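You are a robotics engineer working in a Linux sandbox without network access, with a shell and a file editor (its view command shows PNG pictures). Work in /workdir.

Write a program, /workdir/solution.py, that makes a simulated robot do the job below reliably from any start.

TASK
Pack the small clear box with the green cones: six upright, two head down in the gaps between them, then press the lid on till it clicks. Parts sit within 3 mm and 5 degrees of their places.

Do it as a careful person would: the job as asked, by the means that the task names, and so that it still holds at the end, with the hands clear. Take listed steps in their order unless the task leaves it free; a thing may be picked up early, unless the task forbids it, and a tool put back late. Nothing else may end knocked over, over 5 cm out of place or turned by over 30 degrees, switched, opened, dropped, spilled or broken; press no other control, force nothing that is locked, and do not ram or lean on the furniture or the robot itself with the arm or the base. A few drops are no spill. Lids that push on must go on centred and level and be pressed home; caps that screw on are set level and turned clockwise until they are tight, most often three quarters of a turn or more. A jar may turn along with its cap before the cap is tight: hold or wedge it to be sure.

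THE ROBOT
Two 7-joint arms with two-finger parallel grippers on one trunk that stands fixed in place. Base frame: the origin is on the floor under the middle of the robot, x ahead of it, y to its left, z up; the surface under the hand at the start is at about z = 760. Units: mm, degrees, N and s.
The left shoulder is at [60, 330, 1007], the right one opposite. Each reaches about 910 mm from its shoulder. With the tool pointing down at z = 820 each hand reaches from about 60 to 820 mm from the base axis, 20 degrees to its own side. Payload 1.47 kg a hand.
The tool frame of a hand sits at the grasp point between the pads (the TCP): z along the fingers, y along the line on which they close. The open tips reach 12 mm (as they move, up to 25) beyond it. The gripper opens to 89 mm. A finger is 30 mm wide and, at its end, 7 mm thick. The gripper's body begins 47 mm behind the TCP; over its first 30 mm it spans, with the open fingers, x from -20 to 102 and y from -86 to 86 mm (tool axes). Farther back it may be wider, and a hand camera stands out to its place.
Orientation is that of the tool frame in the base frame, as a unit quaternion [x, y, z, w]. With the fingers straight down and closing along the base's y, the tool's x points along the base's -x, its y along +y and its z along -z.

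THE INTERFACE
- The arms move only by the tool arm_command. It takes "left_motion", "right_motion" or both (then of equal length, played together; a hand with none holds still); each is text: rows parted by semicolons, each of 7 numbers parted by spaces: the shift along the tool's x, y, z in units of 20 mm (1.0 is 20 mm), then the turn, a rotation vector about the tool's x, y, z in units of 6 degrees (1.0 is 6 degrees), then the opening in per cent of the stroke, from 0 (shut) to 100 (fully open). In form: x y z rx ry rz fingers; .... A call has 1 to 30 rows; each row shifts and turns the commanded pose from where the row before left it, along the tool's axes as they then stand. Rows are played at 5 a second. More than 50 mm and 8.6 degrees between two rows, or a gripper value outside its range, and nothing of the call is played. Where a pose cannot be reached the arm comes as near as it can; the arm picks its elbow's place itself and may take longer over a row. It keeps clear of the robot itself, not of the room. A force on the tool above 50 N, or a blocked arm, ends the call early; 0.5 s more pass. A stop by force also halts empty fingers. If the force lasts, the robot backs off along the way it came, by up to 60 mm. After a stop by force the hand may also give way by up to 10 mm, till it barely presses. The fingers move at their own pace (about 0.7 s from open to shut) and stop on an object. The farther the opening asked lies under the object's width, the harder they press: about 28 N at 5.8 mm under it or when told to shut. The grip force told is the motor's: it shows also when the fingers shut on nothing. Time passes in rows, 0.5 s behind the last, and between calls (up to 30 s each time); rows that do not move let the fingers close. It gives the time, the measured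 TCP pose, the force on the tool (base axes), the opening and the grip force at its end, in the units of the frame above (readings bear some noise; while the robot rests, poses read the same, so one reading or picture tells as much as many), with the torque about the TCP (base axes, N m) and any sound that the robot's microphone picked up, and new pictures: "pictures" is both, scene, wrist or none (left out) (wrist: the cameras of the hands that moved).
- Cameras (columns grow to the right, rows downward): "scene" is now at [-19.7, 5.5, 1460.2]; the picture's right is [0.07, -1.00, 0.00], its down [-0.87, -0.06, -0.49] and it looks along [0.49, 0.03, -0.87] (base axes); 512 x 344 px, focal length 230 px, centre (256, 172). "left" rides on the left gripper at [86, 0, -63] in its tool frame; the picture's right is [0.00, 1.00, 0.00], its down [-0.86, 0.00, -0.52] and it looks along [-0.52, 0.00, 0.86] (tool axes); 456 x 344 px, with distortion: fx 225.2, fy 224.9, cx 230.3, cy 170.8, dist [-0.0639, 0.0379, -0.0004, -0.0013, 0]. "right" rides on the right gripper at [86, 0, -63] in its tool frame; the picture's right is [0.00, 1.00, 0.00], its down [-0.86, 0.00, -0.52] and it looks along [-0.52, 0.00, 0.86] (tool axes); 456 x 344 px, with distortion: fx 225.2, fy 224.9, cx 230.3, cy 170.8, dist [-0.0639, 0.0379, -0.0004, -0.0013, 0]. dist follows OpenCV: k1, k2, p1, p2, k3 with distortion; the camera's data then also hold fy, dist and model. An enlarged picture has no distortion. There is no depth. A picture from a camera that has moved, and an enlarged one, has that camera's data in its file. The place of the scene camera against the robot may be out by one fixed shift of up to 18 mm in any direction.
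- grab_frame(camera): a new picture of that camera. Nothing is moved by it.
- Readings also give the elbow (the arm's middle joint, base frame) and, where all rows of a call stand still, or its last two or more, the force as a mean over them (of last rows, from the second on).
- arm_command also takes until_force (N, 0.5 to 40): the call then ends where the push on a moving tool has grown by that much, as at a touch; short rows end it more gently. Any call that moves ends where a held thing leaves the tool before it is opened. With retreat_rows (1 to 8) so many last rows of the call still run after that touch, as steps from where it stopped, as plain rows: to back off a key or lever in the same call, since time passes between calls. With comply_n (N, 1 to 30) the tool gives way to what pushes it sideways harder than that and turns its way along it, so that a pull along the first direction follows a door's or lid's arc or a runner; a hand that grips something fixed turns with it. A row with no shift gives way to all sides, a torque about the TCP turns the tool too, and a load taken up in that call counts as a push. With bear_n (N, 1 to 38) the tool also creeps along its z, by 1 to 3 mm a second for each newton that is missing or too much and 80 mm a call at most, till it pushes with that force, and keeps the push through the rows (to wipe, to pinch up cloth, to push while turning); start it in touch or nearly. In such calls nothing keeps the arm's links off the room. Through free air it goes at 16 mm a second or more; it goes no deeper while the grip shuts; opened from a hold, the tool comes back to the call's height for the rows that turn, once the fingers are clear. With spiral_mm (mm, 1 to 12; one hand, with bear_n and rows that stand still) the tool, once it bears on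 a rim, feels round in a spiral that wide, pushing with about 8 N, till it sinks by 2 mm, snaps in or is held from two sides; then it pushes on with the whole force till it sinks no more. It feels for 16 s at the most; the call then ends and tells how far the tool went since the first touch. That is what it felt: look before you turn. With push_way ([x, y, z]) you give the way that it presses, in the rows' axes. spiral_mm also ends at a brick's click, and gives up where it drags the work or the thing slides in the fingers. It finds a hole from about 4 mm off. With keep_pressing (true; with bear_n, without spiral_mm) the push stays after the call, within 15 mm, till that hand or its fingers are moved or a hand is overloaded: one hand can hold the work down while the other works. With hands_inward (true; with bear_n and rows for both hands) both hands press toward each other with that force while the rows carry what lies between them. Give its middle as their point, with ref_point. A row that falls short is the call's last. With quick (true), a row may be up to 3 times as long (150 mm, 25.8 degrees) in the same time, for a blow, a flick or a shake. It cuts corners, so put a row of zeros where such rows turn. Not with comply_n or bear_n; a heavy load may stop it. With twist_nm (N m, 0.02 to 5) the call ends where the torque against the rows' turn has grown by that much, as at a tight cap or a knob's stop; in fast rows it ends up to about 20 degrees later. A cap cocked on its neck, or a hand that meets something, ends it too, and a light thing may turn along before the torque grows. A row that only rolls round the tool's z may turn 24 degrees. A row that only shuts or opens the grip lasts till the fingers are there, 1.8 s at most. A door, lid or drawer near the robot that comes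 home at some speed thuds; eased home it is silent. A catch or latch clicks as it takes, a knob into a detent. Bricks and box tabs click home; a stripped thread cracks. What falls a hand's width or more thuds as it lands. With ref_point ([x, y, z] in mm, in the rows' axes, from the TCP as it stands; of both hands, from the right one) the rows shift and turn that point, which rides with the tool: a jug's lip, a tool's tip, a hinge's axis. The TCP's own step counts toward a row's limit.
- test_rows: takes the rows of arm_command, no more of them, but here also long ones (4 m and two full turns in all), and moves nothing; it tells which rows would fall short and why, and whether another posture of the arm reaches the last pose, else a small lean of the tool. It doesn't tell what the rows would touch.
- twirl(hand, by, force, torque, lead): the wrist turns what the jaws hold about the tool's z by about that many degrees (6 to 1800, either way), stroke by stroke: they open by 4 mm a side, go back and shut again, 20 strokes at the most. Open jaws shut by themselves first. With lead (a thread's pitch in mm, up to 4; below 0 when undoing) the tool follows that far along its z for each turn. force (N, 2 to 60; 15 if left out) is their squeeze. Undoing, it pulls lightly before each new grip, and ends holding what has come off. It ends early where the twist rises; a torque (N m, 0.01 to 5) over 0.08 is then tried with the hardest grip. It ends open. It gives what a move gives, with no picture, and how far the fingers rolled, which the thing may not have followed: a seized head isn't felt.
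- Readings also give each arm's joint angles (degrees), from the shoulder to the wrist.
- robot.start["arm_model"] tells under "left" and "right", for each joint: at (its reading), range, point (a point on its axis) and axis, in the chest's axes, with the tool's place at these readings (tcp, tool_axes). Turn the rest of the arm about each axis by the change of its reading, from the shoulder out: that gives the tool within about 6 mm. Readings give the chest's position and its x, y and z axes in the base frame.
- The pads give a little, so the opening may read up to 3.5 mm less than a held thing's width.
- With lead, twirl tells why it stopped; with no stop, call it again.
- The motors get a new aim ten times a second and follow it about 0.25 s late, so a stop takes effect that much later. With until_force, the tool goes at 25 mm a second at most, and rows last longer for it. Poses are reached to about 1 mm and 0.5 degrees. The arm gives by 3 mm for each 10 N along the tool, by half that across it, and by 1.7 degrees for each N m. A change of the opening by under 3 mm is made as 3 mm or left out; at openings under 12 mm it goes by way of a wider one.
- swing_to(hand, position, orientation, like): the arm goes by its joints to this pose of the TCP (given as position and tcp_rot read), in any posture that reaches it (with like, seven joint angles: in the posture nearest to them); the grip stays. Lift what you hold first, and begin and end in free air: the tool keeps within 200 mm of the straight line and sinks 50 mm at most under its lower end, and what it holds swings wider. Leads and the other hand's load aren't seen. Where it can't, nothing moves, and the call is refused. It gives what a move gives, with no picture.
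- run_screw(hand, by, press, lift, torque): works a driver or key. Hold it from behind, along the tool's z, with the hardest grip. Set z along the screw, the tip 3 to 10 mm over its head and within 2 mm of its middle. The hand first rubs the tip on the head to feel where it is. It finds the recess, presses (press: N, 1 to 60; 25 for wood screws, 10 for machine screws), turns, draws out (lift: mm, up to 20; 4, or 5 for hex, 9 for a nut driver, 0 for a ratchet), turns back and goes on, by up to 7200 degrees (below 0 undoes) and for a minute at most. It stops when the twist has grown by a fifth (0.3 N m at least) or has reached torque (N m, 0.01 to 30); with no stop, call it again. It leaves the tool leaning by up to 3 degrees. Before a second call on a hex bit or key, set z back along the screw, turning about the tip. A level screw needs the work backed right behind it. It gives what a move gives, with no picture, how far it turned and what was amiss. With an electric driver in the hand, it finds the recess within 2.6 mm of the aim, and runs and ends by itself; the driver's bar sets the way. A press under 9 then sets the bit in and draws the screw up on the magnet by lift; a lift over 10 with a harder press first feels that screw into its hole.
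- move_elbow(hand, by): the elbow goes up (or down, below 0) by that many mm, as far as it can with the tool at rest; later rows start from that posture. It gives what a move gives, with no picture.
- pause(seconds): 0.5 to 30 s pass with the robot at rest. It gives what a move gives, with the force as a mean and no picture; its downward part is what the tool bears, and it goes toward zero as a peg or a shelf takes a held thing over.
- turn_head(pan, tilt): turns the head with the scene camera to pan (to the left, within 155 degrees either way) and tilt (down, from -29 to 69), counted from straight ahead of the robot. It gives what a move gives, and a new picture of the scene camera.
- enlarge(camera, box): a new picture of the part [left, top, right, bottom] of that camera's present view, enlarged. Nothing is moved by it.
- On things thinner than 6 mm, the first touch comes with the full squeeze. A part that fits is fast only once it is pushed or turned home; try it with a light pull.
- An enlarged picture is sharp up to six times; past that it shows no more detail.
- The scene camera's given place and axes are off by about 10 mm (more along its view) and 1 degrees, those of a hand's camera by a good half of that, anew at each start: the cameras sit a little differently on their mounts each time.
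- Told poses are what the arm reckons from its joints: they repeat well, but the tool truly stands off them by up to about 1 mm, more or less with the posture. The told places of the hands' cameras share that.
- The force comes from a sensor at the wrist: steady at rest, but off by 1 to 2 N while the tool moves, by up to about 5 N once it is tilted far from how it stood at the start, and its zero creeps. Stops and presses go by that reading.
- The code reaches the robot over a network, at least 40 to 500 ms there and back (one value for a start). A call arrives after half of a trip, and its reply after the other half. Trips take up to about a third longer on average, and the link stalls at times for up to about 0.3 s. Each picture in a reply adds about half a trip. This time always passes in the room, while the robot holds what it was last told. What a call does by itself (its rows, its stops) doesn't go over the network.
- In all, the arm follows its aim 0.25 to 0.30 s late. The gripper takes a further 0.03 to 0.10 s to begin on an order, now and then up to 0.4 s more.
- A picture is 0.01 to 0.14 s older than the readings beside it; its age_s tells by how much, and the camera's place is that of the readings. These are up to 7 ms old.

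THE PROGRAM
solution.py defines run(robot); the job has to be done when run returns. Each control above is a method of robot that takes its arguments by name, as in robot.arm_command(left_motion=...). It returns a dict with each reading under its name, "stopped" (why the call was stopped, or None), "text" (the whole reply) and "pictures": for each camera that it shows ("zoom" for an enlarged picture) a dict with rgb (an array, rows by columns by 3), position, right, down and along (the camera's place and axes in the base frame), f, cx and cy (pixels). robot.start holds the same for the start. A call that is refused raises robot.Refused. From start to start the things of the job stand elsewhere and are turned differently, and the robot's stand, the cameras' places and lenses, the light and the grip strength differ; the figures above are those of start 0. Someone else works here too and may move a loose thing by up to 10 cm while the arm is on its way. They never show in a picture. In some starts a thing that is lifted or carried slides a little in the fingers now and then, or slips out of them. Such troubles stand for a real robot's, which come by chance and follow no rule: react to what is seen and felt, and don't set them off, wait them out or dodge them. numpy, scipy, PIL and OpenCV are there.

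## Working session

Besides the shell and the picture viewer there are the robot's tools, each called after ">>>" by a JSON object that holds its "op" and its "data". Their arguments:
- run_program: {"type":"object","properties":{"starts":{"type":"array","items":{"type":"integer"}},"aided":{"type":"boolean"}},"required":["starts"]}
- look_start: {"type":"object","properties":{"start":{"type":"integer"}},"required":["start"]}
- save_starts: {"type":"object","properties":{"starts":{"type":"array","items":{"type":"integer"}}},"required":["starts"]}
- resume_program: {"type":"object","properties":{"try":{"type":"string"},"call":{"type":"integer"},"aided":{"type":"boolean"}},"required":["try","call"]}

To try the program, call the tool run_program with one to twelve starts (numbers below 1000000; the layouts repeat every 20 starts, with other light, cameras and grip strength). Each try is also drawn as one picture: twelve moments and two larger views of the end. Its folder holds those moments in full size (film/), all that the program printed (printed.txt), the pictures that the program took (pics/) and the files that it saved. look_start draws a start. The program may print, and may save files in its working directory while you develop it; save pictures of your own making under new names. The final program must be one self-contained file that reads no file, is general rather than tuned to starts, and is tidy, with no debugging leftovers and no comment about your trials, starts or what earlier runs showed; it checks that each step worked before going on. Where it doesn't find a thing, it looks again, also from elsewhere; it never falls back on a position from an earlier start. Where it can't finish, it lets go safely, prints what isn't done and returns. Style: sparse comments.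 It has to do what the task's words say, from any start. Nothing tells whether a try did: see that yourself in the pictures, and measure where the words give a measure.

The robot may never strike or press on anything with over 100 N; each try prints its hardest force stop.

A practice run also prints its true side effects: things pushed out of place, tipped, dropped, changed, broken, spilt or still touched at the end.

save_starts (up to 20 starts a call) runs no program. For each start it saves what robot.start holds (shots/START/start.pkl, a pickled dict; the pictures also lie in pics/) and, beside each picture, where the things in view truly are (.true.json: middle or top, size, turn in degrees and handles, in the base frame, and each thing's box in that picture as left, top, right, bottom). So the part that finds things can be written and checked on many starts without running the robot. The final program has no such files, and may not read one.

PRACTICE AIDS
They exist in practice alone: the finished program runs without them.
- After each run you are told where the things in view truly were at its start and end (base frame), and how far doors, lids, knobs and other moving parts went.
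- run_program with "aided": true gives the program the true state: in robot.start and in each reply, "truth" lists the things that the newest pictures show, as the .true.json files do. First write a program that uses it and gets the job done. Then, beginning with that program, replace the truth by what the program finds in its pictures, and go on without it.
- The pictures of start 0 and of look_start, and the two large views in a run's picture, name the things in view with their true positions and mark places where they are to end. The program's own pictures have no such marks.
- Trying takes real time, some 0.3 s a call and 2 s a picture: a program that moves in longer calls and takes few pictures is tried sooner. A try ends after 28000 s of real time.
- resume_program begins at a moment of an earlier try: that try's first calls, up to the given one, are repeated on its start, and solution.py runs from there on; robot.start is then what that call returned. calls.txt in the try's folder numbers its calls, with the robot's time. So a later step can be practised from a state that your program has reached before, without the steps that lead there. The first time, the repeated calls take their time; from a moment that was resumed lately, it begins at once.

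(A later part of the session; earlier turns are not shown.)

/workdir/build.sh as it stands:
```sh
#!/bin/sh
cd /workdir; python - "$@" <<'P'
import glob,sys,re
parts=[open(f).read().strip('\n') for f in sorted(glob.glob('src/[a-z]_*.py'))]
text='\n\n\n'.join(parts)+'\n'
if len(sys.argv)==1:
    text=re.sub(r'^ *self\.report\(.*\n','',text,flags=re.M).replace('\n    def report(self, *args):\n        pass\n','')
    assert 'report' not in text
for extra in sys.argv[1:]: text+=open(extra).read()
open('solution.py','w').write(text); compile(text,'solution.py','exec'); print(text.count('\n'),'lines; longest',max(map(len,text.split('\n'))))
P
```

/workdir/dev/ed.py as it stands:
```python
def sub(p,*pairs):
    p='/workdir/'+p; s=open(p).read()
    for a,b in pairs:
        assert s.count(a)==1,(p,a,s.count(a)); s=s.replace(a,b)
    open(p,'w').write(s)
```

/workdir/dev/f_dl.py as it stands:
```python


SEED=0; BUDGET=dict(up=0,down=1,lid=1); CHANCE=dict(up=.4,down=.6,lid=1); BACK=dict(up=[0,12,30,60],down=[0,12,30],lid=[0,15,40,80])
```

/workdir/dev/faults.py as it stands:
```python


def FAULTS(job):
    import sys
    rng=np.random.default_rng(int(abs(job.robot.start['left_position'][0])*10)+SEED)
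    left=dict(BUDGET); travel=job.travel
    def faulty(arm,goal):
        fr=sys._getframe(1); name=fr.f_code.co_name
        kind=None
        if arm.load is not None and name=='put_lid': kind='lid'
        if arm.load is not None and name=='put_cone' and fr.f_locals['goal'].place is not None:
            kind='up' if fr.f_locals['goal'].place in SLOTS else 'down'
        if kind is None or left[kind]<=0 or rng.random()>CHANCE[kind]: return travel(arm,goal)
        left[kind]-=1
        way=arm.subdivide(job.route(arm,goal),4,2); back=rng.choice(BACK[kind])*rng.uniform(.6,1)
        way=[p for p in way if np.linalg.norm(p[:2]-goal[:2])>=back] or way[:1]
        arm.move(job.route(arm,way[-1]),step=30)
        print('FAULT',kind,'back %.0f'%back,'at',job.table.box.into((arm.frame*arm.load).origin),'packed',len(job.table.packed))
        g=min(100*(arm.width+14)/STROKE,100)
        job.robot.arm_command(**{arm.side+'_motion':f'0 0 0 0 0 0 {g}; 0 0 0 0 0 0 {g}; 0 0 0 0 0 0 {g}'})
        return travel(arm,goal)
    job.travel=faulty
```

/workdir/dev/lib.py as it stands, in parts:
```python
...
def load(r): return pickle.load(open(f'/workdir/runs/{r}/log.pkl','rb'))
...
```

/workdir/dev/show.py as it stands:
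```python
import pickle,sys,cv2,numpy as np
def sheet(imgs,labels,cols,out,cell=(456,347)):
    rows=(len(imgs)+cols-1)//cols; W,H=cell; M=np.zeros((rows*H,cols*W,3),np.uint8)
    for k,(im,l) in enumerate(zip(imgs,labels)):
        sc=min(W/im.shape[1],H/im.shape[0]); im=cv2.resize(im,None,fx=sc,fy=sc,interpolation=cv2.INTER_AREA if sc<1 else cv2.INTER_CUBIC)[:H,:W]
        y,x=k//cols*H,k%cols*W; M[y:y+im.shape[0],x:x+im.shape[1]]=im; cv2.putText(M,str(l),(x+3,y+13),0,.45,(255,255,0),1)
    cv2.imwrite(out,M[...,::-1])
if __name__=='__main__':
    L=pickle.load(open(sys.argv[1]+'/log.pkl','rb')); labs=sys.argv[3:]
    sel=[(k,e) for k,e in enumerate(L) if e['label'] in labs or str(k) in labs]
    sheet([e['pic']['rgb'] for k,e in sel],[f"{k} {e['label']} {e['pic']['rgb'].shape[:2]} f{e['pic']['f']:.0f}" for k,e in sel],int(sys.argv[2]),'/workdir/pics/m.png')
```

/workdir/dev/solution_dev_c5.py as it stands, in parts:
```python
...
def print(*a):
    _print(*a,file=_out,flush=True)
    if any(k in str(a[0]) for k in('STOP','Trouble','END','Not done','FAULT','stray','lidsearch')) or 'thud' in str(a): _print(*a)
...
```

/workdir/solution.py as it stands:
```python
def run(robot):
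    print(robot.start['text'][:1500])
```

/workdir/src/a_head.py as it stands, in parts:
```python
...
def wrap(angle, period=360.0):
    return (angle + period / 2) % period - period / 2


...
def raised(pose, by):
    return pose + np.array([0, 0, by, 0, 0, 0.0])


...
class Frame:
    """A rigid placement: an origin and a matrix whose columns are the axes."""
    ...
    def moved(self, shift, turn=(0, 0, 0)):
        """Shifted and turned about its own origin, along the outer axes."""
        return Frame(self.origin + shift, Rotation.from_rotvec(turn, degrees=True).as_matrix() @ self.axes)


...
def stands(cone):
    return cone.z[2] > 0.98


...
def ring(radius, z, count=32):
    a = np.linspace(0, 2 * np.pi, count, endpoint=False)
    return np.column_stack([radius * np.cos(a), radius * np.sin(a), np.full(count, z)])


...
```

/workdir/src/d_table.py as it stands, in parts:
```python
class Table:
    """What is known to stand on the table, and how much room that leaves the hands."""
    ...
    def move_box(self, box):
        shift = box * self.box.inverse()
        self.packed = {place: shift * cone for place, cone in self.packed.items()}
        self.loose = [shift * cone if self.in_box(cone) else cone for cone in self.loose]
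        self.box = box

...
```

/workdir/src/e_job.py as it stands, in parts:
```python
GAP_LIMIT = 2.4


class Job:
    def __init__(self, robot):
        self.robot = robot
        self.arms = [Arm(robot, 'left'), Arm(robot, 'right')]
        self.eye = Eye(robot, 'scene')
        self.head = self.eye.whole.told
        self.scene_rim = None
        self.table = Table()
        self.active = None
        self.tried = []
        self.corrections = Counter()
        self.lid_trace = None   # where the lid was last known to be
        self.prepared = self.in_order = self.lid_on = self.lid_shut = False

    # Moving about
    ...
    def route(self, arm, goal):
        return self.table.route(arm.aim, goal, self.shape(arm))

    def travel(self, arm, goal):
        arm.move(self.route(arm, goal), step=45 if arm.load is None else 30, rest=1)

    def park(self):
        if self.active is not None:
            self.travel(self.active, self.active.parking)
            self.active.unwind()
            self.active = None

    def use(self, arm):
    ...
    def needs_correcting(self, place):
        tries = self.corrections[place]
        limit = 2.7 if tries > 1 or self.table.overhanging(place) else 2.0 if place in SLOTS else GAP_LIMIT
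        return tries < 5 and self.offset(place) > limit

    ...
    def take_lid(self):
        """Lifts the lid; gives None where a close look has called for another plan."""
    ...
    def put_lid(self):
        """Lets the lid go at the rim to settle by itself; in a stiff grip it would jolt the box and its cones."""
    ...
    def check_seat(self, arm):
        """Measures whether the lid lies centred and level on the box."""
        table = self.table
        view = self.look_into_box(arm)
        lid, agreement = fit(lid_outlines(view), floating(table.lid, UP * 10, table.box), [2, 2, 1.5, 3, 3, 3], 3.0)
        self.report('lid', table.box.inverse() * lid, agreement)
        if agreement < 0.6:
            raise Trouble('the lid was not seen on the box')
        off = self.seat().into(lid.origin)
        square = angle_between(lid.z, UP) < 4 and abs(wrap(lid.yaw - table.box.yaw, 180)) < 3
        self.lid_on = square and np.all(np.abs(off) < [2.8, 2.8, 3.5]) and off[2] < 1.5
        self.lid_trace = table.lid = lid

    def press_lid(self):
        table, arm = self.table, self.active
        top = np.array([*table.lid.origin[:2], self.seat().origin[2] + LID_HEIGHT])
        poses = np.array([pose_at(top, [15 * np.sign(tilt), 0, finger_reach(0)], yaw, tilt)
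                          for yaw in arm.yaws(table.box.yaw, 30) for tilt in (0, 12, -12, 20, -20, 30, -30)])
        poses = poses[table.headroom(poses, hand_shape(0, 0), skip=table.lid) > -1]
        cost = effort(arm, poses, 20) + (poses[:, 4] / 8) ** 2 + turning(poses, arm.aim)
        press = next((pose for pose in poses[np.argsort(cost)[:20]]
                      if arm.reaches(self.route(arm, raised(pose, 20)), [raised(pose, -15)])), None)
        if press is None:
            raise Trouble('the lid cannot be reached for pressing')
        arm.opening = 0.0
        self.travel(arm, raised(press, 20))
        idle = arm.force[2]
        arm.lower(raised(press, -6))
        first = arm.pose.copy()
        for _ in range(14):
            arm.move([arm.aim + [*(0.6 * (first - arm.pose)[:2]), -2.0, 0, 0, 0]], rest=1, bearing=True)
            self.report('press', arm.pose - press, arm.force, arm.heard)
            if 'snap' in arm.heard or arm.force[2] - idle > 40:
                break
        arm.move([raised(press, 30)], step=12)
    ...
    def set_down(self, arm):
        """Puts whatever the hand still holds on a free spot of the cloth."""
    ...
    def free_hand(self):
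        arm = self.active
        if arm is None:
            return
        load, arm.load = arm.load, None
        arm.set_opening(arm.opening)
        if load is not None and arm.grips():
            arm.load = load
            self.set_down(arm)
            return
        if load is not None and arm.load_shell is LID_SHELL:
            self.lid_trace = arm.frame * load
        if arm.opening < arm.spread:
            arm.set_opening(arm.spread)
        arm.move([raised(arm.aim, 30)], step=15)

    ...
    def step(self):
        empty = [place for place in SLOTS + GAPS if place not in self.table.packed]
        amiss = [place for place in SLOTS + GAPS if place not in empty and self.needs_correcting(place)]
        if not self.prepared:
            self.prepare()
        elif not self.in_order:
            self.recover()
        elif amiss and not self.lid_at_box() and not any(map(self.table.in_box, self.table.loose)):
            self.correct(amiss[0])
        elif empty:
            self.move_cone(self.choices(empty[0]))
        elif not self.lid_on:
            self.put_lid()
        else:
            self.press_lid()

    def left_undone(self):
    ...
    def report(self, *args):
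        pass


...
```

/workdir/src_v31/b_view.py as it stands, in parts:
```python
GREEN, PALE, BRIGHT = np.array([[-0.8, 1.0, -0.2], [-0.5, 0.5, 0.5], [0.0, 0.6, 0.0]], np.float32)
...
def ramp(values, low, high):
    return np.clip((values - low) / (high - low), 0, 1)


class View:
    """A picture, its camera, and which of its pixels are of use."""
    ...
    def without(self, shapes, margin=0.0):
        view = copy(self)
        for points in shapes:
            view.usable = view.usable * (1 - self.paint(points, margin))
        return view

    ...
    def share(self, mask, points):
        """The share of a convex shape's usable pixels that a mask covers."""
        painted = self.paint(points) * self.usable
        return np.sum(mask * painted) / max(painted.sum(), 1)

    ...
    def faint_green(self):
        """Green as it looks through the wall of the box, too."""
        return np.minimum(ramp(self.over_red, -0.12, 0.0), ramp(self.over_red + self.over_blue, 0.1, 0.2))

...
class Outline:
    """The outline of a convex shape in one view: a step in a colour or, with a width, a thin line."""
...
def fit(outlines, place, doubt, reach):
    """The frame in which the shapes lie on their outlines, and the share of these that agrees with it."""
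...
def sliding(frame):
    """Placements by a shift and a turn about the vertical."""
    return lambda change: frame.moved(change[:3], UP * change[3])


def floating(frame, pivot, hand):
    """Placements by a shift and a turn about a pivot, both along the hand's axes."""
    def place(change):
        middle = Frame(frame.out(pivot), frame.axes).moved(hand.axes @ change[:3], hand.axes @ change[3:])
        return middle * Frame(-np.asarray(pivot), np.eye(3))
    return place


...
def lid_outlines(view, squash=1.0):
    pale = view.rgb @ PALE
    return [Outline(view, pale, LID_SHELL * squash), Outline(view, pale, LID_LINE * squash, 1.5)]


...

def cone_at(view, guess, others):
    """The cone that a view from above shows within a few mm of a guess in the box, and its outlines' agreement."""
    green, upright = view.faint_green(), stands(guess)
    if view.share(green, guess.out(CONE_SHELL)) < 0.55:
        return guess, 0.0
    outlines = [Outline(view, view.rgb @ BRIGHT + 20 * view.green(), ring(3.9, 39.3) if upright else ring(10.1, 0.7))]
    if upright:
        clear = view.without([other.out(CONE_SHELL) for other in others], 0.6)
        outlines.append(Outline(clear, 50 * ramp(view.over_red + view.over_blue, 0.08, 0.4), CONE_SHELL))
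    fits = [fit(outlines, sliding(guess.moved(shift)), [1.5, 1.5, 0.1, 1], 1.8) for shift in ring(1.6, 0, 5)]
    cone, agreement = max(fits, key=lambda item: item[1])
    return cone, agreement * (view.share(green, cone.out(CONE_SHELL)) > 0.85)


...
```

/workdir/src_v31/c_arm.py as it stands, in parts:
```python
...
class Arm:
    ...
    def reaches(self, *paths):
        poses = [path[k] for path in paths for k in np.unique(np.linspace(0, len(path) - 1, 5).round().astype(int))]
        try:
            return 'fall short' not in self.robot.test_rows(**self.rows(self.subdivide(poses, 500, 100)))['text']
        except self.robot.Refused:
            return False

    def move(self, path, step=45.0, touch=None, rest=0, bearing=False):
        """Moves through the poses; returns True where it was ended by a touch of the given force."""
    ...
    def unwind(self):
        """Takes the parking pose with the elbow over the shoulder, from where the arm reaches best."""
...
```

>>> {"op": "resume_program", "data": {"try": "032_start141", "call": 335}}

```text
start 141: the program ran to its end; ended at 499 s after 0 calls; force stops 0; side effects: none; picture: runs/033_start141/film.png
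truly, at the start (base frame, mm): green incense cone middle [426.0, 41.0, 780.0], turned 175.0 degrees; green incense cone middle [391.0, 71.0, 780.0], turned 163.0 degrees; green incense cone middle [443.0, -25.0, 780.0], turned -171.0 degrees; green incense cone middle [393.0, -15.0, 780.0], turned -113.0 degrees; green incense cone middle [501.0, 138.0, 780.0], turned -86.0 degrees; green incense cone middle [473.0, 17.0, 780.0], turned -45.0 degrees; green incense cone middle [602.0, -100.0, 767.0], turned 154.0 degrees; green incense cone middle [639.0, -61.0, 767.0], turned 134.0 degrees; raised clear lid middle [706.0, 1.0, 770.0], turned -28.0 degrees; packing leaflet middle [668.0, 211.0, 893.0], turned -36.0 degrees; small clear box middle [574.0, 65.0, 783.0], turned -34.0 degrees
truly, at the end (base frame, mm): green incense cone middle [562.0, 87.0, 790.0], turned 176.0 degrees; green incense cone middle [549.0, 69.0, 790.0], turned 163.0 degrees; green incense cone middle [588.0, 43.0, 790.0], turned 174.0 degrees; green incense cone middle [570.0, 56.0, 790.0], turned -113.0 degrees; green incense cone middle [600.0, 61.0, 790.0], turned -101.0 degrees; green incense cone middle [582.0, 75.0, 790.0], turned 29.0 degrees; green incense cone middle [585.0, 61.0, 790.0], turned 60.0 degrees; green incense cone middle [565.0, 72.0, 790.0], turned -3.0 degrees; raised clear lid middle [575.0, 65.0, 803.0], turned -34.0 degrees; packing leaflet middle [668.0, 211.0, 893.0], turned -36.0 degrees; small clear box middle [575.0, 65.0, 783.0], turned -34.0 degrees
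time_s: 498.9
left_position: [442.4, 194.1, 952.1]
left_tcp_rot: [0.795, -0.6, 0.073, 0.053]
left_contact_force: [-0.5, -0.7, 0.3]
left_ft_torque: [0.11, -0.09, 0.02]
left_gripper_width: 0.0
left_grip_force: 19.5
left_joint angles: [-38.5, 76.8, 112.2, 111.8, 110.2, -94.6, -175.5]
left_elbow: [310.1, 467.1, 1092.9]
left hand out of reach, approached as far as the arm can: row 8 (row 8: joint 6, 7 at its end (1 is at the shoulder); short by 17.0 mm and 6.0 degrees)
right_position: [300.2, -379.8, 1050.3]
right_tcp_rot: [0.172, 0.985, -0.001, 0.002]
right_contact_force: [-0.6, -0.4, 0.4]
right_ft_torque: [0.05, -0.07, 0.0]
right_gripper_width: 88.8
right_grip_force: 0.0
right_joint angles: [-0.5, -47.6, -7.3, 141.3, -5.5, 85.9, -165.3]
right_elbow: [-121.1, -335.2, 1243.0]
left joints allow a turn about the tool's z of: [0.0, -360.0]
chest position: [-0.1, 0.0, 1007.1]
chest axes: [[1.0, 0.0, 0.0], [0.0, 1.0, 0.0], [0.0, 0.0, 1.0]]
head pan, tilt: [9.7, 55.0]
```

```bash
cd /workdir && cat > dev/probe9.py <<'P'
import numpy as np
from scipy.spatial.transform import Rotation
def run(robot):
    r=robot.start; R=Rotation.from_quat(r['left_tcp_rot']).as_matrix()
    d=(np.array([300,380,1050])-r['left_position'])/8
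    r=robot.arm_command(left_motion='; '.join([' '.join('%.4f'%x for x in [*(d@R/20),0,0,0,0])]*8))
    print(r['left_position'],r['left_joint angles'],'out of reach' in r['text'])
    q=Rotation.from_matrix(Rotation.from_euler('z',20,degrees=True).as_matrix()@np.diag([-1.,1,-1])).as_quat().tolist()
    try:
        r=robot.swing_to(hand='left',position=[300,380,1050],orientation=q,like=[0.0, -47.0, 0.0, 141.0, 0.0, 88.0, -165.0]); print(r['text'][:420])
    except robot.Refused as e: print('refused',e)
P
cp dev/probe9.py solution.py
```

```text
(no output)
```

>>> {"op": "resume_program", "data": {"try": "032_start141", "call": 335}}

```text
start 141: the program ran to its end; ended at 505 s after 2 calls; force stops 0; side effects: none; picture: runs/034_start141/film.png
truly, at the start (base frame, mm): green incense cone middle [426.0, 41.0, 780.0], turned 175.0 degrees; green incense cone middle [391.0, 71.0, 780.0], turned 163.0 degrees; green incense cone middle [443.0, -25.0, 780.0], turned -171.0 degrees; green incense cone middle [393.0, -15.0, 780.0], turned -113.0 degrees; green incense cone middle [501.0, 138.0, 780.0], turned -86.0 degrees; green incense cone middle [473.0, 17.0, 780.0], turned -45.0 degrees; green incense cone middle [602.0, -100.0, 767.0], turned 154.0 degrees; green incense cone middle [639.0, -61.0, 767.0], turned 134.0 degrees; raised clear lid middle [706.0, 1.0, 770.0], turned -28.0 degrees; packing leaflet middle [668.0, 211.0, 893.0], turned -36.0 degrees; small clear box middle [574.0, 65.0, 783.0], turned -34.0 degrees
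truly, at the end (base frame, mm): green incense cone middle [562.0, 87.0, 790.0], turned 176.0 degrees; green incense cone middle [549.0, 69.0, 790.0], turned 163.0 degrees; green incense cone middle [588.0, 43.0, 790.0], turned 174.0 degrees; green incense cone middle [570.0, 56.0, 790.0], turned -113.0 degrees; green incense cone middle [600.0, 61.0, 790.0], turned -101.0 degrees; green incense cone middle [582.0, 75.0, 790.0], turned 29.0 degrees; green incense cone middle [585.0, 61.0, 790.0], turned 60.0 degrees; green incense cone middle [565.0, 72.0, 790.0], turned -3.0 degrees; raised clear lid middle [575.0, 65.0, 803.0], turned -34.0 degrees
[404.9, 238.6, 976.5] [-49.2, 74.5, 117.9, 119.9, 117.2, -94.8, -175.3] True
time_s: 505.2
left_position: [300.1, 380.1, 1050.8]
left_tcp_rot: [-0.173, 0.985, -0.001, 0.002]
left_contact_force: [-0.3, -0.7, 0.0]
left_ft_torque: [0.08, -0.05, 0.0]
left_gripper_width: 0.0
left_grip_force: 19.9
left_joint angles: [-1.3, -47.6, -6.9, 141.2, -5.0, 85.9, -165.7]
left_elbow: [-120.9, 331.9, 1243.0]
right_position: [300.2, -380.0, 1050.2]
right_tcp_rot: [0.172, 0.985, -0.001, 0.001]
right_contact_for
```

```bash
cd /workdir && python - <<'P'
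import sys; sys.path.insert(0,'dev')
from ed import sub
sub('src/b_view.py',
('''def cone_at(view, guess, others):
    """The cone that a view from above shows within a few mm of a guess in the box, and its outlines' agreement."""
    green, upright = view.faint_green(), stands(guess)
    if view.share(green, guess.out(CONE_SHELL)) < 0.55:
        return guess, 0.0
    outlines = [Outline(view, view.rgb @ BRIGHT + 20 * view.green(), ring(3.9, 39.3) if upright else ring(10.1, 0.7))]
    if upright:
        clear = view.without([other.out(CONE_SHELL) for other in others], 0.6)
        outlines.append(Outline(clear, 50 * ramp(view.over_red + view.over_blue, 0.08, 0.4), CONE_SHELL))
    fits = [fit(outlines, sliding(guess.moved(shift)), [1.5, 1.5, 0.1, 1], 1.8) for shift in ring(1.6, 0, 5)]
    cone, agreement = max(fits, key=lambda item: item[1])
    return cone, agreement * (view.share(green, cone.out(CONE_SHELL)) > 0.85)
''','''def upper_end(cone):
    return ring(3.9, 39.3) if stands(cone) else ring(10.1, 0.7)


def fit_nearby(outlines, guess):
    fits = [fit(outlines, sliding(guess.moved(shift)), [1.5, 1.5, 0.1, 1], 1.8) for shift in ring(1.6, 0, 5)]
    return max(fits, key=lambda item: item[1])


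def cone_at(view, guess, others):
    """The cone that a view from above shows within a few mm of a guess in the box, and its outlines' agreement."""
    green = view.faint_green()
    if view.share(green, guess.out(CONE_SHELL)) < 0.55:
        return guess, 0.0
    outlines = [Outline(view, view.rgb @ BRIGHT + 20 * view.green(), upper_end(guess))]
    if stands(guess):
        clear = view.without([other.out(CONE_SHELL) for other in others], 0.6)
        outlines.append(Outline(clear, 50 * ramp(view.over_red + view.over_blue, 0.08, 0.4), CONE_SHELL))
    cone, agreement = fit_nearby(outlines, guess)
    return cone, agreement * (view.share(green, cone.out(CONE_SHELL)) > 0.85)


def cone_under_lid(view, guess):
    return fit_nearby([Outline(view, view.rgb @ (3 * BRIGHT + 2 * GREEN), upper_end(guess))], guess)
'''))
P
cat > dev/t73.py <<'P'
import sys,re; sys.path.insert(0,'/workdir/dev')
from lib import *
np.set_printoptions(precision=2,floatmode='fixed',sign=' ')
def one(d):
    run=os.path.basename(d)
    if not os.path.exists(d+'/log.pkl'): return
    L=load(run); js=[j for j,e in enumerate(L) if e['label']=='check_seat']
    if len(js)<2: return
    out=[]
    for j in js[-2:]:
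        e=L[j]; T=Table(); T.box=Frame(*e['box']); T.packed={p:Frame(*c) for p,c in e['packed'].items()}; v=View(e['pic'],e['err'])
        lid,ag=fit(lid_outlines(v),floating(Frame(*e['lid']),UP*10,T.box),[2,2,1.5,3,3,3],3.)
        T.move_box(T.box.moved((lid.out(UP*15)-T.box.origin)*[1,1,0],UP*wrap(lid.yaw-T.box.yaw,180)))
        f=[cone_under_lid(v,T.packed[p]) for p in SLOTS+GAPS]; d=np.array([T.box.axes.T@(c.origin-T.packed[p].origin) for (c,a),p in zip(f,SLOTS+GAPS)])[:,:2]
        wrong=[cone_under_lid(v,T.packed[p].moved(T.box.axes@[0,-np.sign(p[1]+.1)*8,0]))[1] for p in SLOTS+GAPS]
        out.append('minag %.2f wrong %.2f mean %s max %.1f'%(min(a for c,a in f),max(wrong),d.mean(0),np.linalg.norm(d,axis=1).max()))
    return run+' '+' | '.join(out)
with Pool(2) as p: print('\n'.join(r for r in p.map(one,sorted(sum([glob.glob('/workdir/runs/'+g) for g in sys.argv[1:]],[]))) if r))
P
cd dev; python t73.py '02[2567]*' '032*'
```

```text
022_start17 minag 0.91 wrong 0.46 mean [-0.22 -0.10] max 0.4 | minag 0.93 wrong 0.44 mean [-0.09 -0.04] max 0.3
022_start19 minag 0.87 wrong 0.42 mean [-0.17  0.13] max 2.3 | minag 0.88 wrong 0.41 mean [-0.04  0.26] max 2.3
022_start23 minag 0.68 wrong 0.47 mean [ 0.82 -0.88] max 2.3 | minag 0.69 wrong 0.52 mean [ 0.58 -0.62] max 2.0
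025_start100 minag 0.93 wrong 0.38 mean [-0.11  0.20] max 0.4 | minag 0.92 wrong 0.38 mean [-0.03  0.10] max 0.3
025_start101 minag 0.90 wrong 0.50 mean [ 0.17  0.27] max 0.8 | minag 0.87 wrong 0.41 mean [ 0.32  0.25] max 0.9
025_start102 minag 0.87 wrong 0.48 mean [-0.05  0.11] max 0.5 | minag 0.91 wrong 0.60 mean [ 0.05  0.12] max 0.4
025_start103 minag 0.88 wrong 0.46 mean [ 0.86 -0.30] max 2.2 | minag 0.93 wrong 0.38 mean [ 0.92 -0.65] max 2.5
025_start106 minag 0.82 wrong 0.44 mean [ 0.21  0.28] max 0.7 | minag 0.89 wrong 0.43 mean [ 0.12  0.25] max 0.7
025_start18 minag 0.86 wrong 0.55 mean [ 0.06 -0.37] max 0.5 | minag 0.91 wrong 0.53 mean [-0.03 -0.34] max 0.5
026_start103 minag 0.80 wrong 0.38 mean [ 0.57  0.09] max 1.6 | minag 0.93 wrong 0.38 mean [ 0.84  0.16] max 1.7
026_start110 minag 0.85 wrong 0.35 mean [-0.04  0.06] max 0.5 | minag 0.83 wrong 0.38 mean [-0.08  0.45] max 0.7
026_start113 minag 0.88 wrong 0.50 mean [ 0.10  0.35] max 0.6 | minag 0.83 wrong 0.43 mean [-0.03  0.75] max 1.0
027_start114 minag 0.80 wrong 0.44 mean [ 0.02  0.11] max 0.3 | minag 0.82 wrong 0.46 mean [-0.05  0.30] max 0.5
027_start115 minag 0.80 wrong 0.53 mean [-0.39  1.37] max 3.4 | minag 0.82 wrong 0.54 mean [-0.40  1.61] max 3.6
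027_start116 minag 0.90 wrong 0.54 mean [ 0.06 -0.07] max 0.9 | minag 0.92 wrong 0.63 mean [ 0.24 -0.32] max 1.1
027_start117 minag 0.85 wrong 0.40 mean [-0.44 -0.10] max 0.6 | minag 0.91 wrong 0.35 mean [-0.04 -0.13] max 0.3
027_start118 minag 0.89 wrong 0.42 mean [ 0.01  0.29] max 0.7 | minag 0.92 wrong 0.42 mean [ 0.35  0.27] max 0.9
027_start119 minag 0.93 wrong 0.49 mean [-0.22  0.18] max 0.4 | minag 0.93 wrong 0.47 mean [ 0.05  0.02] max 0.3
027_start124 minag 0.68 wrong 0.47 mean [-0.14 -0.33] max 0.6 | minag 0.62 wrong 0.45 mean [-0.06 -0.21] max 0.5
027_start125 minag 0.78 wrong 0.43 mean [-0.25  0.05] max 1.8 | minag 0.88 wrong 0.39 mean [ 0.06 -0.09] max 2.2
027_start127 minag 0.89 wrong 0.49 mean [-0.20  0.10] max 0.3 | minag 0.93 wrong 0.49 mean [-0.01 -0.04] max 0.3
027_start128 minag 0.88 wrong 0.41 mean [-0.17  0.06] max 0.3 | minag 0.88 wrong 0.45 mean [-0.06 -0.03] max 0.3
027_start131 minag 0.88 wrong 0.46 mean [-0.03 -0.24] max 0.5 | minag 0.87 wrong 0.51 mean [ 0.08 -0.34] max 0.6
027_start132 minag 0.84 wrong 0.37 mean [ 0.33 -0.37] max 0.7 | minag 0.86 wrong 0.38 mean [ 0.22 -0.42] max 0.7
032_start140 minag 0.92 wrong 0.42 mean [-0.10  0.03] max 0.2 | minag 0.90 wrong 0.47 mean [ 0.13 -0.09] max 0.2
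032_start141 minag 0.87 wrong 0.47 mean [-0.27  0.27] max 0.5 | minag 0.87 wrong 0.46 mean [-0.16  0.24] max 0.4
032_start146 minag 0.82 wrong 0.56 mean [-0.22  0.02] max 0.5 | minag 0.85 wrong 0.44 mean [-0.03 -0.06] max 0.2
```

```bash
cd /workdir && python - <<'P'
import sys; sys.path.insert(0,'dev')
from ed import sub
sub('src/e_job.py',
('GAP_LIMIT = 2.4\n\n\nclass Job:\n','class Job:\n'),('else GAP_LIMIT','else 2.4'),
('''        self.prepared = self.in_order = self.lid_on = self.lid_shut = False
''','''        self.prepared = self.in_order = self.lid_on = self.lid_shut = self.upset = False
'''),
('''        if self.active is not None:
            self.travel(self.active, self.active.parking)
            self.active.unwind()
            self.active = None
''','''        arm = self.active
        if arm is None:
            return
        goals = (arm.parking + kept * (arm.aim - arm.parking) * [0, 0, 0, 1, 1, 1] for kept in (0, 0.5, 1))
        try:
            self.travel(arm, next((goal for goal in goals if arm.reaches(self.route(arm, goal))), arm.parking))
        except Trouble:
            if arm.pose[2] < TABLE + 160:
                arm.move([raised(arm.aim, TABLE + 170 - arm.aim[2])])
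        arm.unwind()
        self.active = None
'''),
('''        self.lid_trace = table.lid = lid

    def press_lid''','''        self.lid_trace = table.lid = lid
        if self.lid_on:
            self.check_contents(view)

    def check_contents(self, view):
        """Measures the cones anew through the seated lid."""
        table, lid = self.table, self.table.lid
        shift = (lid.out(UP * 15) - table.box.origin) * [1, 1, 0]
        table.move_box(table.box.moved(shift, UP * wrap(lid.yaw - table.box.yaw, 180)))
        for place in list(table.packed):
            cone, agreement = cone_under_lid(view, table.packed[place])
            if agreement > 0.55:
                table.packed[place] = cone
            if agreement <= 0.55 or self.offset(place) > 2.9:
                self.upset = True
        self.report('inspect')

    def remove_lid(self):
        self.corrections['lid'] += 1
        self.upset = self.lid_on = self.in_order = False
        self.set_down(self.take_lid().arm)

    def press_lid'''),
('''        elif not self.lid_on:
            self.put_lid()
''','''        elif not self.lid_on:
            self.put_lid()
        elif self.upset and self.corrections['lid'] < 2:
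            self.remove_lid()
'''))
P
cat > dev/f_upset.py <<'P'


def FAULTS(job):
    orig=job.offset; st={'n':0}
    def offset(place):
        if place==SLOTS[2] and (job.lid_on or job.corrections['lid']) and job.corrections[place]<2: return 3.1
        return orig(place)
    job.offset=offset
P
./build.sh dev/f_upset.py dev/spy.py
```

```text
1931 lines; longest 303
```

>>> {"op": "run_program", "data": {"starts": [143,154], "aided": true}}

```text
start 143: the program ran to its end; ended at 576 s after 334 calls; force stops 0; side effects: none; picture: runs/035_start143/film.png
truly, at the start (base frame, mm): green incense cone middle [244.0, 132.0, 780.0], turned 123.0 degrees; green incense cone middle [251.0, 207.0, 780.0], turned 133.0 degrees; green incense cone middle [304.0, 76.0, 780.0], turned 137.0 degrees; green incense cone middle [300.0, 140.0, 780.0], turned -142.0 degrees; green incense cone middle [430.0, 144.0, 780.0], turned -102.0 degrees; green incense cone middle [369.0, 206.0, 780.0], turned -99.0 degrees; green incense cone middle [297.0, -86.0, 767.0], turned 103.0 degrees; green incense cone middle [351.0, -91.0, 767.0], turned 83.0 degrees; raised clear lid middle [429.0, -130.0, 770.0], turned -59.0 degrees; packing leaflet middle [573.0, 51.0, 893.0], turned -85.0 degrees; small clear box middle [410.0, 38.0, 783.0], turned -85.0 degrees; short incense cone middle [762.0, -318.0, 824.0], turned 65.0 degrees; short incense cone middle [758.0, -333.0, 811.0], turned 114.0 degrees; short incense cone middle [785.0, -311.0, 807.0], turned 63.0 degrees; short incense cone middle [791.0, -309.0, 824.0], turned 127.0 degrees
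truly, at the end (base frame, mm): green incense cone middle [395.0, 60.0, 790.0], turned 123.0 degrees; green incense cone middle [398.0, 38.0, 790.0], turned 132.0 degrees; green incense cone middle [420.0, 39.0, 790.0], turned 137.0 degrees; green incense cone middle [417.0, 62.0, 790.0], turned -174.0 degrees; green incense cone middle [422.0, 17.0, 790.0], turned -117.0 degrees; green incense cone middle [400.0, 15.0, 790.0], turned -129.0 degrees; green incense cone middle [408.0, 27.0, 790.0], turned 51.0 degrees; green incense cone middle [407.0, 51.0, 790.0], turned 78.0 degrees; raised clear lid middle [409.0, 39.0, 803.0], turned -86.0 degrees
END off [1.5 0.5 0.9 2.  0.2 0.9 1.9 1.3] tilt [0, 0, 0, 0, 0, 0, 180, 180] lid [(803, 0)] mine [0.7 0.6 1.4 0.6 0.7 0.6 1.5 1.8]

start 154: the program ran to its end; ended at 526 s after 334 calls; force stops 0; side effects: none; picture: runs/035_start154/film.png
truly, at the start (base frame, mm): green incense cone middle [458.0, 47.0, 780.0], turned 142.0 degrees; green incense cone middle [533.0, -16.0, 780.0], turned 128.0 degrees; green incense cone middle [525.0, 75.0, 780.0], turned -174.0 degrees; green incense cone middle [515.0, 142.0, 780.0], turned -128.0 degrees; green incense cone middle [572.0, 89.0, 780.0], turned -106.0 degrees; green incense cone middle [553.0, 168.0, 780.0], turned -14.0 degrees; green incense cone middle [629.0, -131.0, 767.0], turned 133.0 degrees; green incense cone middle [678.0, -108.0, 767.0], turned 113.0 degrees; raised clear lid middle [746.0, -58.0, 770.0], turned -48.0 degrees; small clear box middle [663.0, 34.0, 783.0], turned -55.0 degrees; packing leaflet middle [796.0, 128.0, 893.0], turned -55.0 degrees
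truly, at the end (base frame, mm): green incense cone middle [653.0, 27.0, 790.0], turned 141.0 degrees; green incense cone middle [672.0, 40.0, 790.0], turned -173.0 degrees; green incense cone middle [659.0, 59.0, 790.0], turned 157.0 degrees; green incense cone middle [640.0, 46.0, 790.0], turned -128.0 degrees; green incense cone middle [684.0, 22.0, 790.0], turned -90.0 degrees; green incense cone middle [666.0, 9.0, 790.0], turned 75.0 degrees; green incense cone middle [670.0, 25.0, 790.0], turned 49.0 degrees; green incense cone middle [657.0, 44.0, 790.0], turned 5.0 degrees; raised clear lid middle [662.0, 34.0, 803.0], turned -55.0 degrees
END off [0.6 0.8 0.9 0.7 0.7 0.5 1.5 1.7] tilt [0, 0, 0, 0, 0, 0, 180, 180] lid [(803, 0)] mine [0.6 0.8 0.8 0.5 0.8 0.7 1.5 0.7]
```

```bash
cd /workdir && for n in 143 154; do echo == $n; awk '/\] lid/{f=1} f' runs/035_start$n/report.txt | cut -c1-170 | sed 's/^\[[0-9]* [0-9]*s /[/' | grep -v "^err\|^END\|^The\| load"; done
```

```text
== 143
[p52] lid [-0.  -0.7 33.9] tilt 0.7 yaw 0.1 ag 0.97
[p52] inspect -0.5,0.3 0.6,-0.9 0.3,-0.4 0.3,-0.3 1.2,-0.1 -0.2,-0.2 1.4,0.3 0.8,-1.9 loose 0 drift [-0.5 -0.2]
[p60] inspect -0.1,0.4 0.5,-0.6 0.3,-0.7 0.6,0.4 0.9,0.1 -0.1,0.6 1.2,0.2 0.6,-1.5 loose 0 drift [-0.5 -0.2]
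[p60] move [-10.3   0.2  29.5] tilt 180 -> [ 110. -110.    0.] 0.0 left [94. 37.] [94. 37.] w 20.7/29.7 cost 3.4
[p62] put True [ 0.  -0.4  0.5  0.1  0.1  0.1] fall 0.0 pose left [94.1 36.5]
[p64] inspect -0.2,0.4 0.6,-0.5 0.4,-0.4 0.5,0.4 0.7,0.1 -0.2,0.7 - 0.5,-1.6 loose 1 drift [-0.5 -0.2]
[p64] move [-22.6  11.1  29.5] tilt 0 -> [-22.4  11.2   9.5] 180.0 left [49.  0.] [19.  0.] w 10.5/19.5 cost 2.2
[p66] put False [-0.4 -0.2 -1.2  0.1 -0.2  0.3] fall 1.7 pose left [19.1 -0.5]
[p67] inspect -0.1,0.4 0.5,-0.4 -0.3,-1.4 0.6,0.5 0.7,-0.0 -0.2,0.6 - 0.6,-1.5 loose 1 drift [-0.5 -0.2]
[p67] move [ 111.1 -110.5   20. ] tilt 180 -> [-11.5   0.    9.5] 0.0 left [ 64. -37.] [ 94. -37.] w 20.8/33.8 cost 1.1
[p70] put False [ 0.1  0.1 -1.5 -0.1 -0.1  0.1] fall 0.7 pose left [ 93.9 -36.4]
[p71] inspect -0.2,0.4 0.5,-0.6 0.1,-1.5 0.5,0.3 0.2,-0.5 -0.2,0.6 -0.4,-1.4 0.5,-1.6 loose 0 drift [-0.8  0.1]
[p74] put None [ 0.5  0.4 -0.5 -0.1  0.1 -0. ] fall 0.0 pose left [94.2  0.6]
[p75] lid [ 0.6 -0.6 34.3] tilt 0.1 yaw -0.2 ag 0.99
[p75] inspect -0.5,0.5 0.3,-0.5 -0.1,-1.4 0.3,0.2 0.3,-0.5 -0.4,0.4 -0.7,-1.5 0.4,-1.7 loose 0 drift [-0.8  0.1]
   [324 560s] HEARD snap
[p75] press [ 1.2 -1.2 -3. ] [-3.5  0.1 21.7]
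[p76] lid [-0.6  0.  32.6] tilt 0.2 yaw 0.0 ag 0.98
[p76] inspect -0.3,0.6 0.5,-0.4 0.1,-1.4 0.5,0.3 0.5,-0.4 -0.2,0.5 -0.4,-1.4 0.6,-1.6 loose 0 drift [-0.8  0.1]
== 154
[p51] lid [-0.3  0.8 33.3] tilt 0.8 yaw -0.1 ag 0.98
[p51] inspect -0.3,-0.7 0.6,-0.3 1.2,-0.1 -0.1,0.4 0.4,0.5 0.4,-0.6 -1.2,-0.2 0.1,0.5 loose 0 drift [-0.9  0.1]
[p59] inspect -0.1,-0.7 1.0,-0.4 1.4,-0.1 0.3,0.4 0.6,0.4 0.8,-0.5 -0.7,-0.2 0.5,0.6 loose 0 drift [-0.9  0.1]
[p59] move [-12.2  -0.2  29.5] tilt 180 -> [ 110. -110.    0.] 0.0 left [125.7 -37. ] [110.7 -37. ] w 20.5/29.5 cost 3.5
[p61] put False [-0.2 -0.8 -1.  -0.1  0.   0. ] fall 0.0 pose left [110.6 -36.9]
[p63] inspect 0.1,-0.5 1.0,-0.3 1.1,1.0 0.3,0.4 0.4,0.3 0.9,-0.4 - 0.6,0.6 loose 1 drift [-0.9  0.1]
[p63] move [-21.9  12.5  29.5] tilt 0 -> [-22.4  11.2   9.5] 180.0 left [80.8  0. ] [50.8  0. ] w 10.4/23.4 cost 0.7
[p65] put False [ 0.  -0.5 -1.   0.1  0.2  0.1] fall 2.0 pose left [50.9 -0.8]
[p66] inspect -0.1,-0.7 1.0,-0.4 0.8,0.1 0.2,0.4 0.4,0.3 0.9,-0.5 - 0.6,0.6 loose 1 drift [-0.9  0.1]
[p66] move [ 111.  -109.5   19.9] tilt 180 -> [-11.5   0.    9.5] 0.0 left [ 95.8 -37. ] [125.8 -37. ] w 20.7/33.7 cost 1.1
[p69] put False [-0.3  0.  -1.   0.   0.1  0.1] fall 0.0 pose left [125.8 -36.9]
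[p70] inspect 0.1,-0.5 1.1,-0.3 0.9,0.1 0.3,0.5 0.6,0.5 0.9,-0.4 0.3,1.5 0.6,0.7 loose 0 drift [-0.8  0. ]
[p73] put None [-0.2  0.4  0.4  0.2  0.1  0.1] fall 0.0 pose left [125.6  -0.3]
[p74] lid [-1.   0.6 33.2] tilt 1.0 yaw 0.1 ag 0.99
[p74] inspect -0.1,-0.7 0.7,-0.3 0.8,0.2 0.0,0.4 0.4,0.6 0.6,-0.4 -0.0,1.5 0.3,0.6 loose 0 drift [-0.8  0. ]
   [324 511s] HEARD snap
[p74] press [ 1.2 -0.6 -3.3] [-1.8  1.2 16.5]
[p75] lid [-0.5 -0.5 32.2] tilt 0.7 yaw -0.0 ag 0.99
[p75] inspect -0.1,-0.6 0.8,-0.2 0.8,0.2 0.1,0.5 0.5,0.5 0.6,-0.4 0.1,1.5 0.3,0.6 loose 0 drift [-0.8  0. ]
```

```bash
cd /workdir && ./build.sh dev/f_dl.py dev/faults.py dev/spy.py
```

```text
1948 lines; longest 303
```

>>> {"op": "run_program", "data": {"starts": [108,109,112,103], "aided": true}}

```text
start 108: the program ran to its end; ended at 1838 s after 890 calls; force stops 0; side effects: none; picture: runs/036_start108/film.png
truly, at the start (base frame, mm): green incense cone middle [534.0, -14.0, 780.0], turned 134.0 degrees; green incense cone middle [540.0, 105.0, 780.0], turned 163.0 degrees; green incense cone middle [567.0, 57.0, 780.0], turned 175.0 degrees; green incense cone middle [537.0, 159.0, 780.0], turned -159.0 degrees; green incense cone middle [585.0, 108.0, 780.0], turned -96.0 degrees; green incense cone middle [637.0, 128.0, 780.0], turned -70.0 degrees; green incense cone middle [584.0, -127.0, 767.0], turned 113.0 degrees; green incense cone middle [637.0, -122.0, 767.0], turned 93.0 degrees; raised clear lid middle [715.0, -96.0, 770.0], turned -63.0 degrees; small clear box middle [672.0, 15.0, 783.0], turned -75.0 degrees
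truly, at the end (base frame, mm): green incense cone middle [679.0, 39.0, 790.0], turned 134.0 degrees; green incense cone middle [667.0, -10.0, 790.0], turned 163.0 degrees; green incense cone middle [690.0, -5.0, 790.0], turned 172.0 degrees; green incense cone middle [663.0, 12.0, 790.0], turned -159.0 degrees; green incense cone middle [684.0, 17.0, 790.0], turned -96.0 degrees; green incense cone middle [657.0, 36.0, 790.0], turned -10.0 degrees; green incense cone middle [666.0, 22.0, 817.0], turned 21.0 degrees; green incense cone middle [671.0, 26.0, 790.0], turned 58.0 degrees; raised clear lid middle [715.0, -96.0, 770.0], turned -63.0 degrees
FAULT down back 7 at [ 15.8 -10.5  96.3] packed 7
Trouble: the held thing left the fingers
Trouble: no cone can be taken
Trouble: no cone can be taken
Trouble: no cone can be taken
Trouble: no cone can be taken
Trouble: no cone can be taken
Trouble: no cone can be taken
Trouble: no cone can be taken
Trouble: no cone can be taken
Trouble: no cone can be taken
Trouble: no cone can be taken
Trouble: no cone can be taken
Trouble: no cone can be taken
Not done: 2 cone(s) to go in upright; 2 cone(s) to go in head down; the lid is not shut
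END off [2.6 1.6 2.1 1.7 2.4 0.6 7.1 1.7] tilt [0, 0, 0, 0, 0, 0, 99, 180] lid [(770, 0)] mine [1.2 1.2 1.4 0.8]

start 109: the program ran to its end; ended at 847 s after 561 calls; force stops 0; side effects: none; picture: runs/036_start109/film.png
truly, at the start (base frame, mm): green incense cone middle [251.0, 121.0, 780.0], turned 91.0 degrees; green incense cone middle [313.0, 104.0, 780.0], turned 137.0 degrees; green incense cone middle [309.0, 150.0, 780.0], turned -155.0 degrees; green incense cone middle [333.0, 208.0, 780.0], turned -140.0 degrees; green incense cone middle [320.0, 49.0, 780.0], turned -126.0 degrees; green incense cone middle [390.0, 222.0, 780.0], turned -90.0 degrees; green incense cone middle [324.0, -59.0, 767.0], turned 110.0 degrees; green incense cone middle [378.0, -57.0, 767.0], turned 90.0 degrees; raised clear lid middle [468.0, -37.0, 770.0], turned -80.0 degrees; small clear box middle [419.0, 79.0, 783.0], turned -78.0 degrees; packing leaflet middle [602.0, 120.0, 893.0], turned -77.0 degrees
truly, at the end (base frame, mm): green incense cone middle [406.0, 76.0, 790.0], turned 103.0 degrees; green incense cone middle [430.0, 81.0, 790.0], turned 139.0 degrees; green incense cone middle [424.0, 104.0, 790.0], turned -155.0 degrees; green incense cone middle [404.0, 98.0, 790.0], turned -110.0 degrees; green incense cone middle [435.0, 59.0, 790.0], turned -126.0 degrees; green incense cone middle [412.0, 55.0, 790.0], turned -96.0 degrees; green incense cone middle [417.0, 90.0, 790.0], turned 10.0 degrees; green incense cone middle [421.0, 67.0, 790.0], turned -154.0 degrees; raised clear lid middle [419.0, 78.0, 803.0], turned -78.0 degrees; small clear box middle [419.0, 78.0, 783.0], turned -78.0 degrees; packing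 leaflet middle [602.0, 120.0, 893.0], turned -77.0 degrees
FAULT down back 26 at [ 25.  -23.1  93.7] packed 7
Trouble: the held thing left the fingers
[206 298s p56] stray [ 27.6 -17.2  29.5] tilt 180 az 0 truth-est [ 0.7 -0.4  1. ] tilt 175 yaw 125.0
[206 298s p56] stray [17.3 -7.6 31.7] tilt 4 az 79 truth-est [ 0.5  0.5 -0.2] tilt 3 yaw -91.0
[239 346s p64] stray [18.6 -7.7 29.5] tilt 0 az 0 truth-est [-0.5  0.8  0.9] tilt 0 yaw -91.0
FAULT lid back 15 at [17.6  2.5 56.3] packed 8
Trouble: the held thing left the fingers
[308 444s p82] lidsearch [19.9  7.9 44.6] tilt 25 az -34 0.97 truth-est [-0.1 -0.3  0.7] tilt 25 yaw -90.0
Trouble: a cone was not seen where it was expected
END off [1.8 0.7 1.8 1.  1.1 2.  0.8 0.5] tilt [0, 0, 0, 0, 0, 0, 180, 180] lid [(803, 0)] mine [0.9 0.1 1.2 1.7 0.9 1.9 0.9 0.7]

start 112: the program ran to its end; ended at 114 s after 85 calls; force stops 0; side effects: none; picture: runs/036_start112/film.png
truly, at the start (base frame, mm): green incense cone middle [550.0, -32.0, 780.0], turned 124.0 degrees; green incense cone middle [538.0, 56.0, 780.0], turned 116.0 degrees; green incense cone middle [592.0, 35.0, 780.0], turned 169.0 degrees; green incense cone middle [603.0, 129.0, 780.0], turned -111.0 degrees; green incense cone middle [665.0, 110.0, 780.0], turned -117.0 degrees; green incense cone middle [678.0, 191.0, 780.0], turned -47.0 degrees; green incense cone middle [606.0, -118.0, 767.0], turned 113.0 degrees; green incense cone middle [660.0, -114.0, 767.0], turned 93.0 degrees; raised clear lid middle [744.0, -77.0, 770.0], turned -62.0 degrees; small clear box middle [696.0, 24.0, 783.0], turned -75.0 degrees
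truly, at the end (base frame, mm): green incense cone middle [550.0, -32.0, 780.0], turned 124.0 degrees; green incense cone middle [538.0, 56.0, 780.0], turned 116.0 degrees; green incense cone middle [592.0, 35.0, 780.0], turned 169.0 degrees; green incense cone middle [603.0, 129.0, 780.0], turned -111.0 degrees; green incense cone middle [712.0, 4.0, 790.0], turned -131.0 degrees; green incense cone middle [678.0, 191.0, 780.0], turned -47.0 degrees; green incense cone middle [606.0, -118.0, 767.0], turned 113.0 degrees; green incense cone middle [660.0, -114.0, 767.0], turned 93.0 degrees; raised clear lid middle [744.0, -77.0, 770.0], turned -62.0 degrees
Trouble: the left arm did not get through: out of reach
Trouble: the left arm did not get through: out of reach
Trouble: the left arm did not get through: out of reach
Trouble: the left arm did not get through: out of reach
Trouble: the left arm did not get through: out of reach
Trouble: the left arm did not get through: out of reach
Trouble: the left arm did not get through: out of reach
Trouble: the left arm did not get through: out of reach
Trouble: the left arm did not get through: out of reach
Trouble: the left arm did not get through: out of reach
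Trouble: the left arm did not get through: out of reach
Trouble: the left arm did not get through: out of reach
Trouble: the left arm did not get through: out of reach
Trouble: the left arm did not get through: out of reach
Not done: 5 cone(s) to go in upright; 2 cone(s) to go in head down; the lid is not shut
END off [143.2 141.   86.8 114.4   0.2 144.1 143.5 116.3] tilt [0, 0, 0, 0, 0, 0, 99, 99] lid [(770, 0)] mine [0.4]

start 103: the program ran to its end; ended at 646 s after 443 calls; force stops 0; side effects: none; picture: runs/036_start103/film.png
truly, at the start (base frame, mm): green incense cone middle [244.0, 132.0, 780.0], turned 123.0 degrees; green incense cone middle [251.0, 207.0, 780.0], turned 133.0 degrees; green incense cone middle [304.0, 76.0, 780.0], turned 137.0 degrees; green incense cone middle [300.0, 140.0, 780.0], turned -142.0 degrees; green incense cone middle [430.0, 144.0, 780.0], turned -102.0 degrees; green incense cone middle [369.0, 206.0, 780.0], turned -99.0 degrees; green incense cone middle [297.0, -86.0, 767.0], turned 103.0 degrees; green incense cone middle [351.0, -91.0, 767.0], turned 83.0 degrees; raised clear lid middle [429.0, -130.0, 770.0], turned -59.0 degrees; packing leaflet middle [573.0, 51.0, 893.0], turned -85.0 degrees; small clear box middle [410.0, 38.0, 783.0], turned -85.0 degrees
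truly, at the end (base frame, mm): green incense cone middle [397.0, 59.0, 790.0], turned 124.0 degrees; green incense cone middle [399.0, 37.0, 790.0], turned 132.0 degrees; green incense cone middle [421.0, 39.0, 790.0], turned 138.0 degrees; green incense cone middle [418.0, 63.0, 790.0], turned -142.0 degrees; green incense cone middle [423.0, 17.0, 790.0], turned -116.0 degrees; green incense cone middle [402.0, 15.0, 790.0], turned -174.0 degrees; green incense cone middle [411.0, 27.0, 790.0], turned 60.0 degrees; green incense cone middle [409.0, 48.0, 790.0], turned 51.0 degrees; raised clear lid middle [421.0, 31.0, 805.0], turned -86.0 degrees
FAULT down back 0 at [-10.5  -0.2  96.8] packed 6
Trouble: the held thing left the fingers
FAULT lid back 12 at [12.2  0.3 54.2] packed 8
Trouble: the held thing left the fingers
[230 361s p64] lidsearch [ 7.6  8.3 46.1] tilt 23 az -25 0.84 truth-est [-0.4 -0.3  0.2] tilt 23 yaw -83.0
   [237 373s] STOP stopped in row 3 (left hand): the held thing left the tool; the comman
Trouble: the held thing left the fingers
[257 398s p73] lidsearch [ 8.4 10.5 45.7] tilt 24 az -27 0.89 truth-est [ 0.3  0.3 -0.3] tilt 23 yaw -86.0
Trouble: the lid cannot be taken
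[277 424s p82] lidsearch [ 8.4 10.5 45.6] tilt 23 az -27 0.90 truth-est [ 0.3  0.3 -0.3] tilt 23 yaw -86.0
Trouble: the lid cannot be taken
[297 450s p91] lidsearch [ 8.5 10.5 45.7] tilt 24 az -27 0.88 truth-est [ 0.3  0.4 -0.4] tilt 23 yaw -86.0
Trouble: the lid cannot be taken
[317 477s p100] lidsearch [ 8.4 10.4 45.5] tilt 23 az -27 0.90 truth-est [ 0.4  0.3 -0.2] tilt 23 yaw -86.0
Trouble: the lid cannot be taken
[337 502s p109] lidsearch [ 8.4 10.3 45.7] tilt 24 az -26 0.88 truth-est [ 0.5  0.3 -0.4] tilt 23 yaw -86.0
Trouble: the lid cannot be taken
[357 529s p118] lidsearch [ 8.3 10.5 45.7] tilt 24 az -27 0.90 truth-est [ 0.3  0.2 -0.4] tilt 23 yaw -86.0
Trouble: the lid cannot be taken
[377 556s p127] lidsearch [ 8.3 10.4 45.6] tilt 23 az -26 0.88 truth-est [ 0.4  0.2 -0.3] tilt 23 yaw -86.0
Trouble: the lid cannot be taken
[397 582s p136] lidsearch [ 8.4 10.5 45.6] tilt 24 az -27 0.89 truth-est [ 0.3  0.3 -0.2] tilt 23 yaw -86.0
Trouble: the lid cannot be taken
[417 608s p145] lidsearch [ 8.5 10.5 45.6] tilt 23 az -27 0.88 truth-est [ 0.3  0.4 -0.2] tilt 23 yaw -86.0
Trouble: the lid cannot be taken
[437 635s p154] lidsearch [ 8.4 10.6 45.6] tilt 23 az -27 0.89 truth-est [ 0.3  0.3 -0.3] tilt 23 yaw -86.0
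Trouble: the lid cannot be taken
Not done: the lid is not shut
END off [1.5 1.  0.2 1.4 0.8 2.2 0.6 1.7] tilt [0, 0, 0, 0, 0, 1, 180, 180] lid [(805, 23)] mine [0.5 0.9 0.7 0.1 1.4 1.2 1.6 1.1]
```

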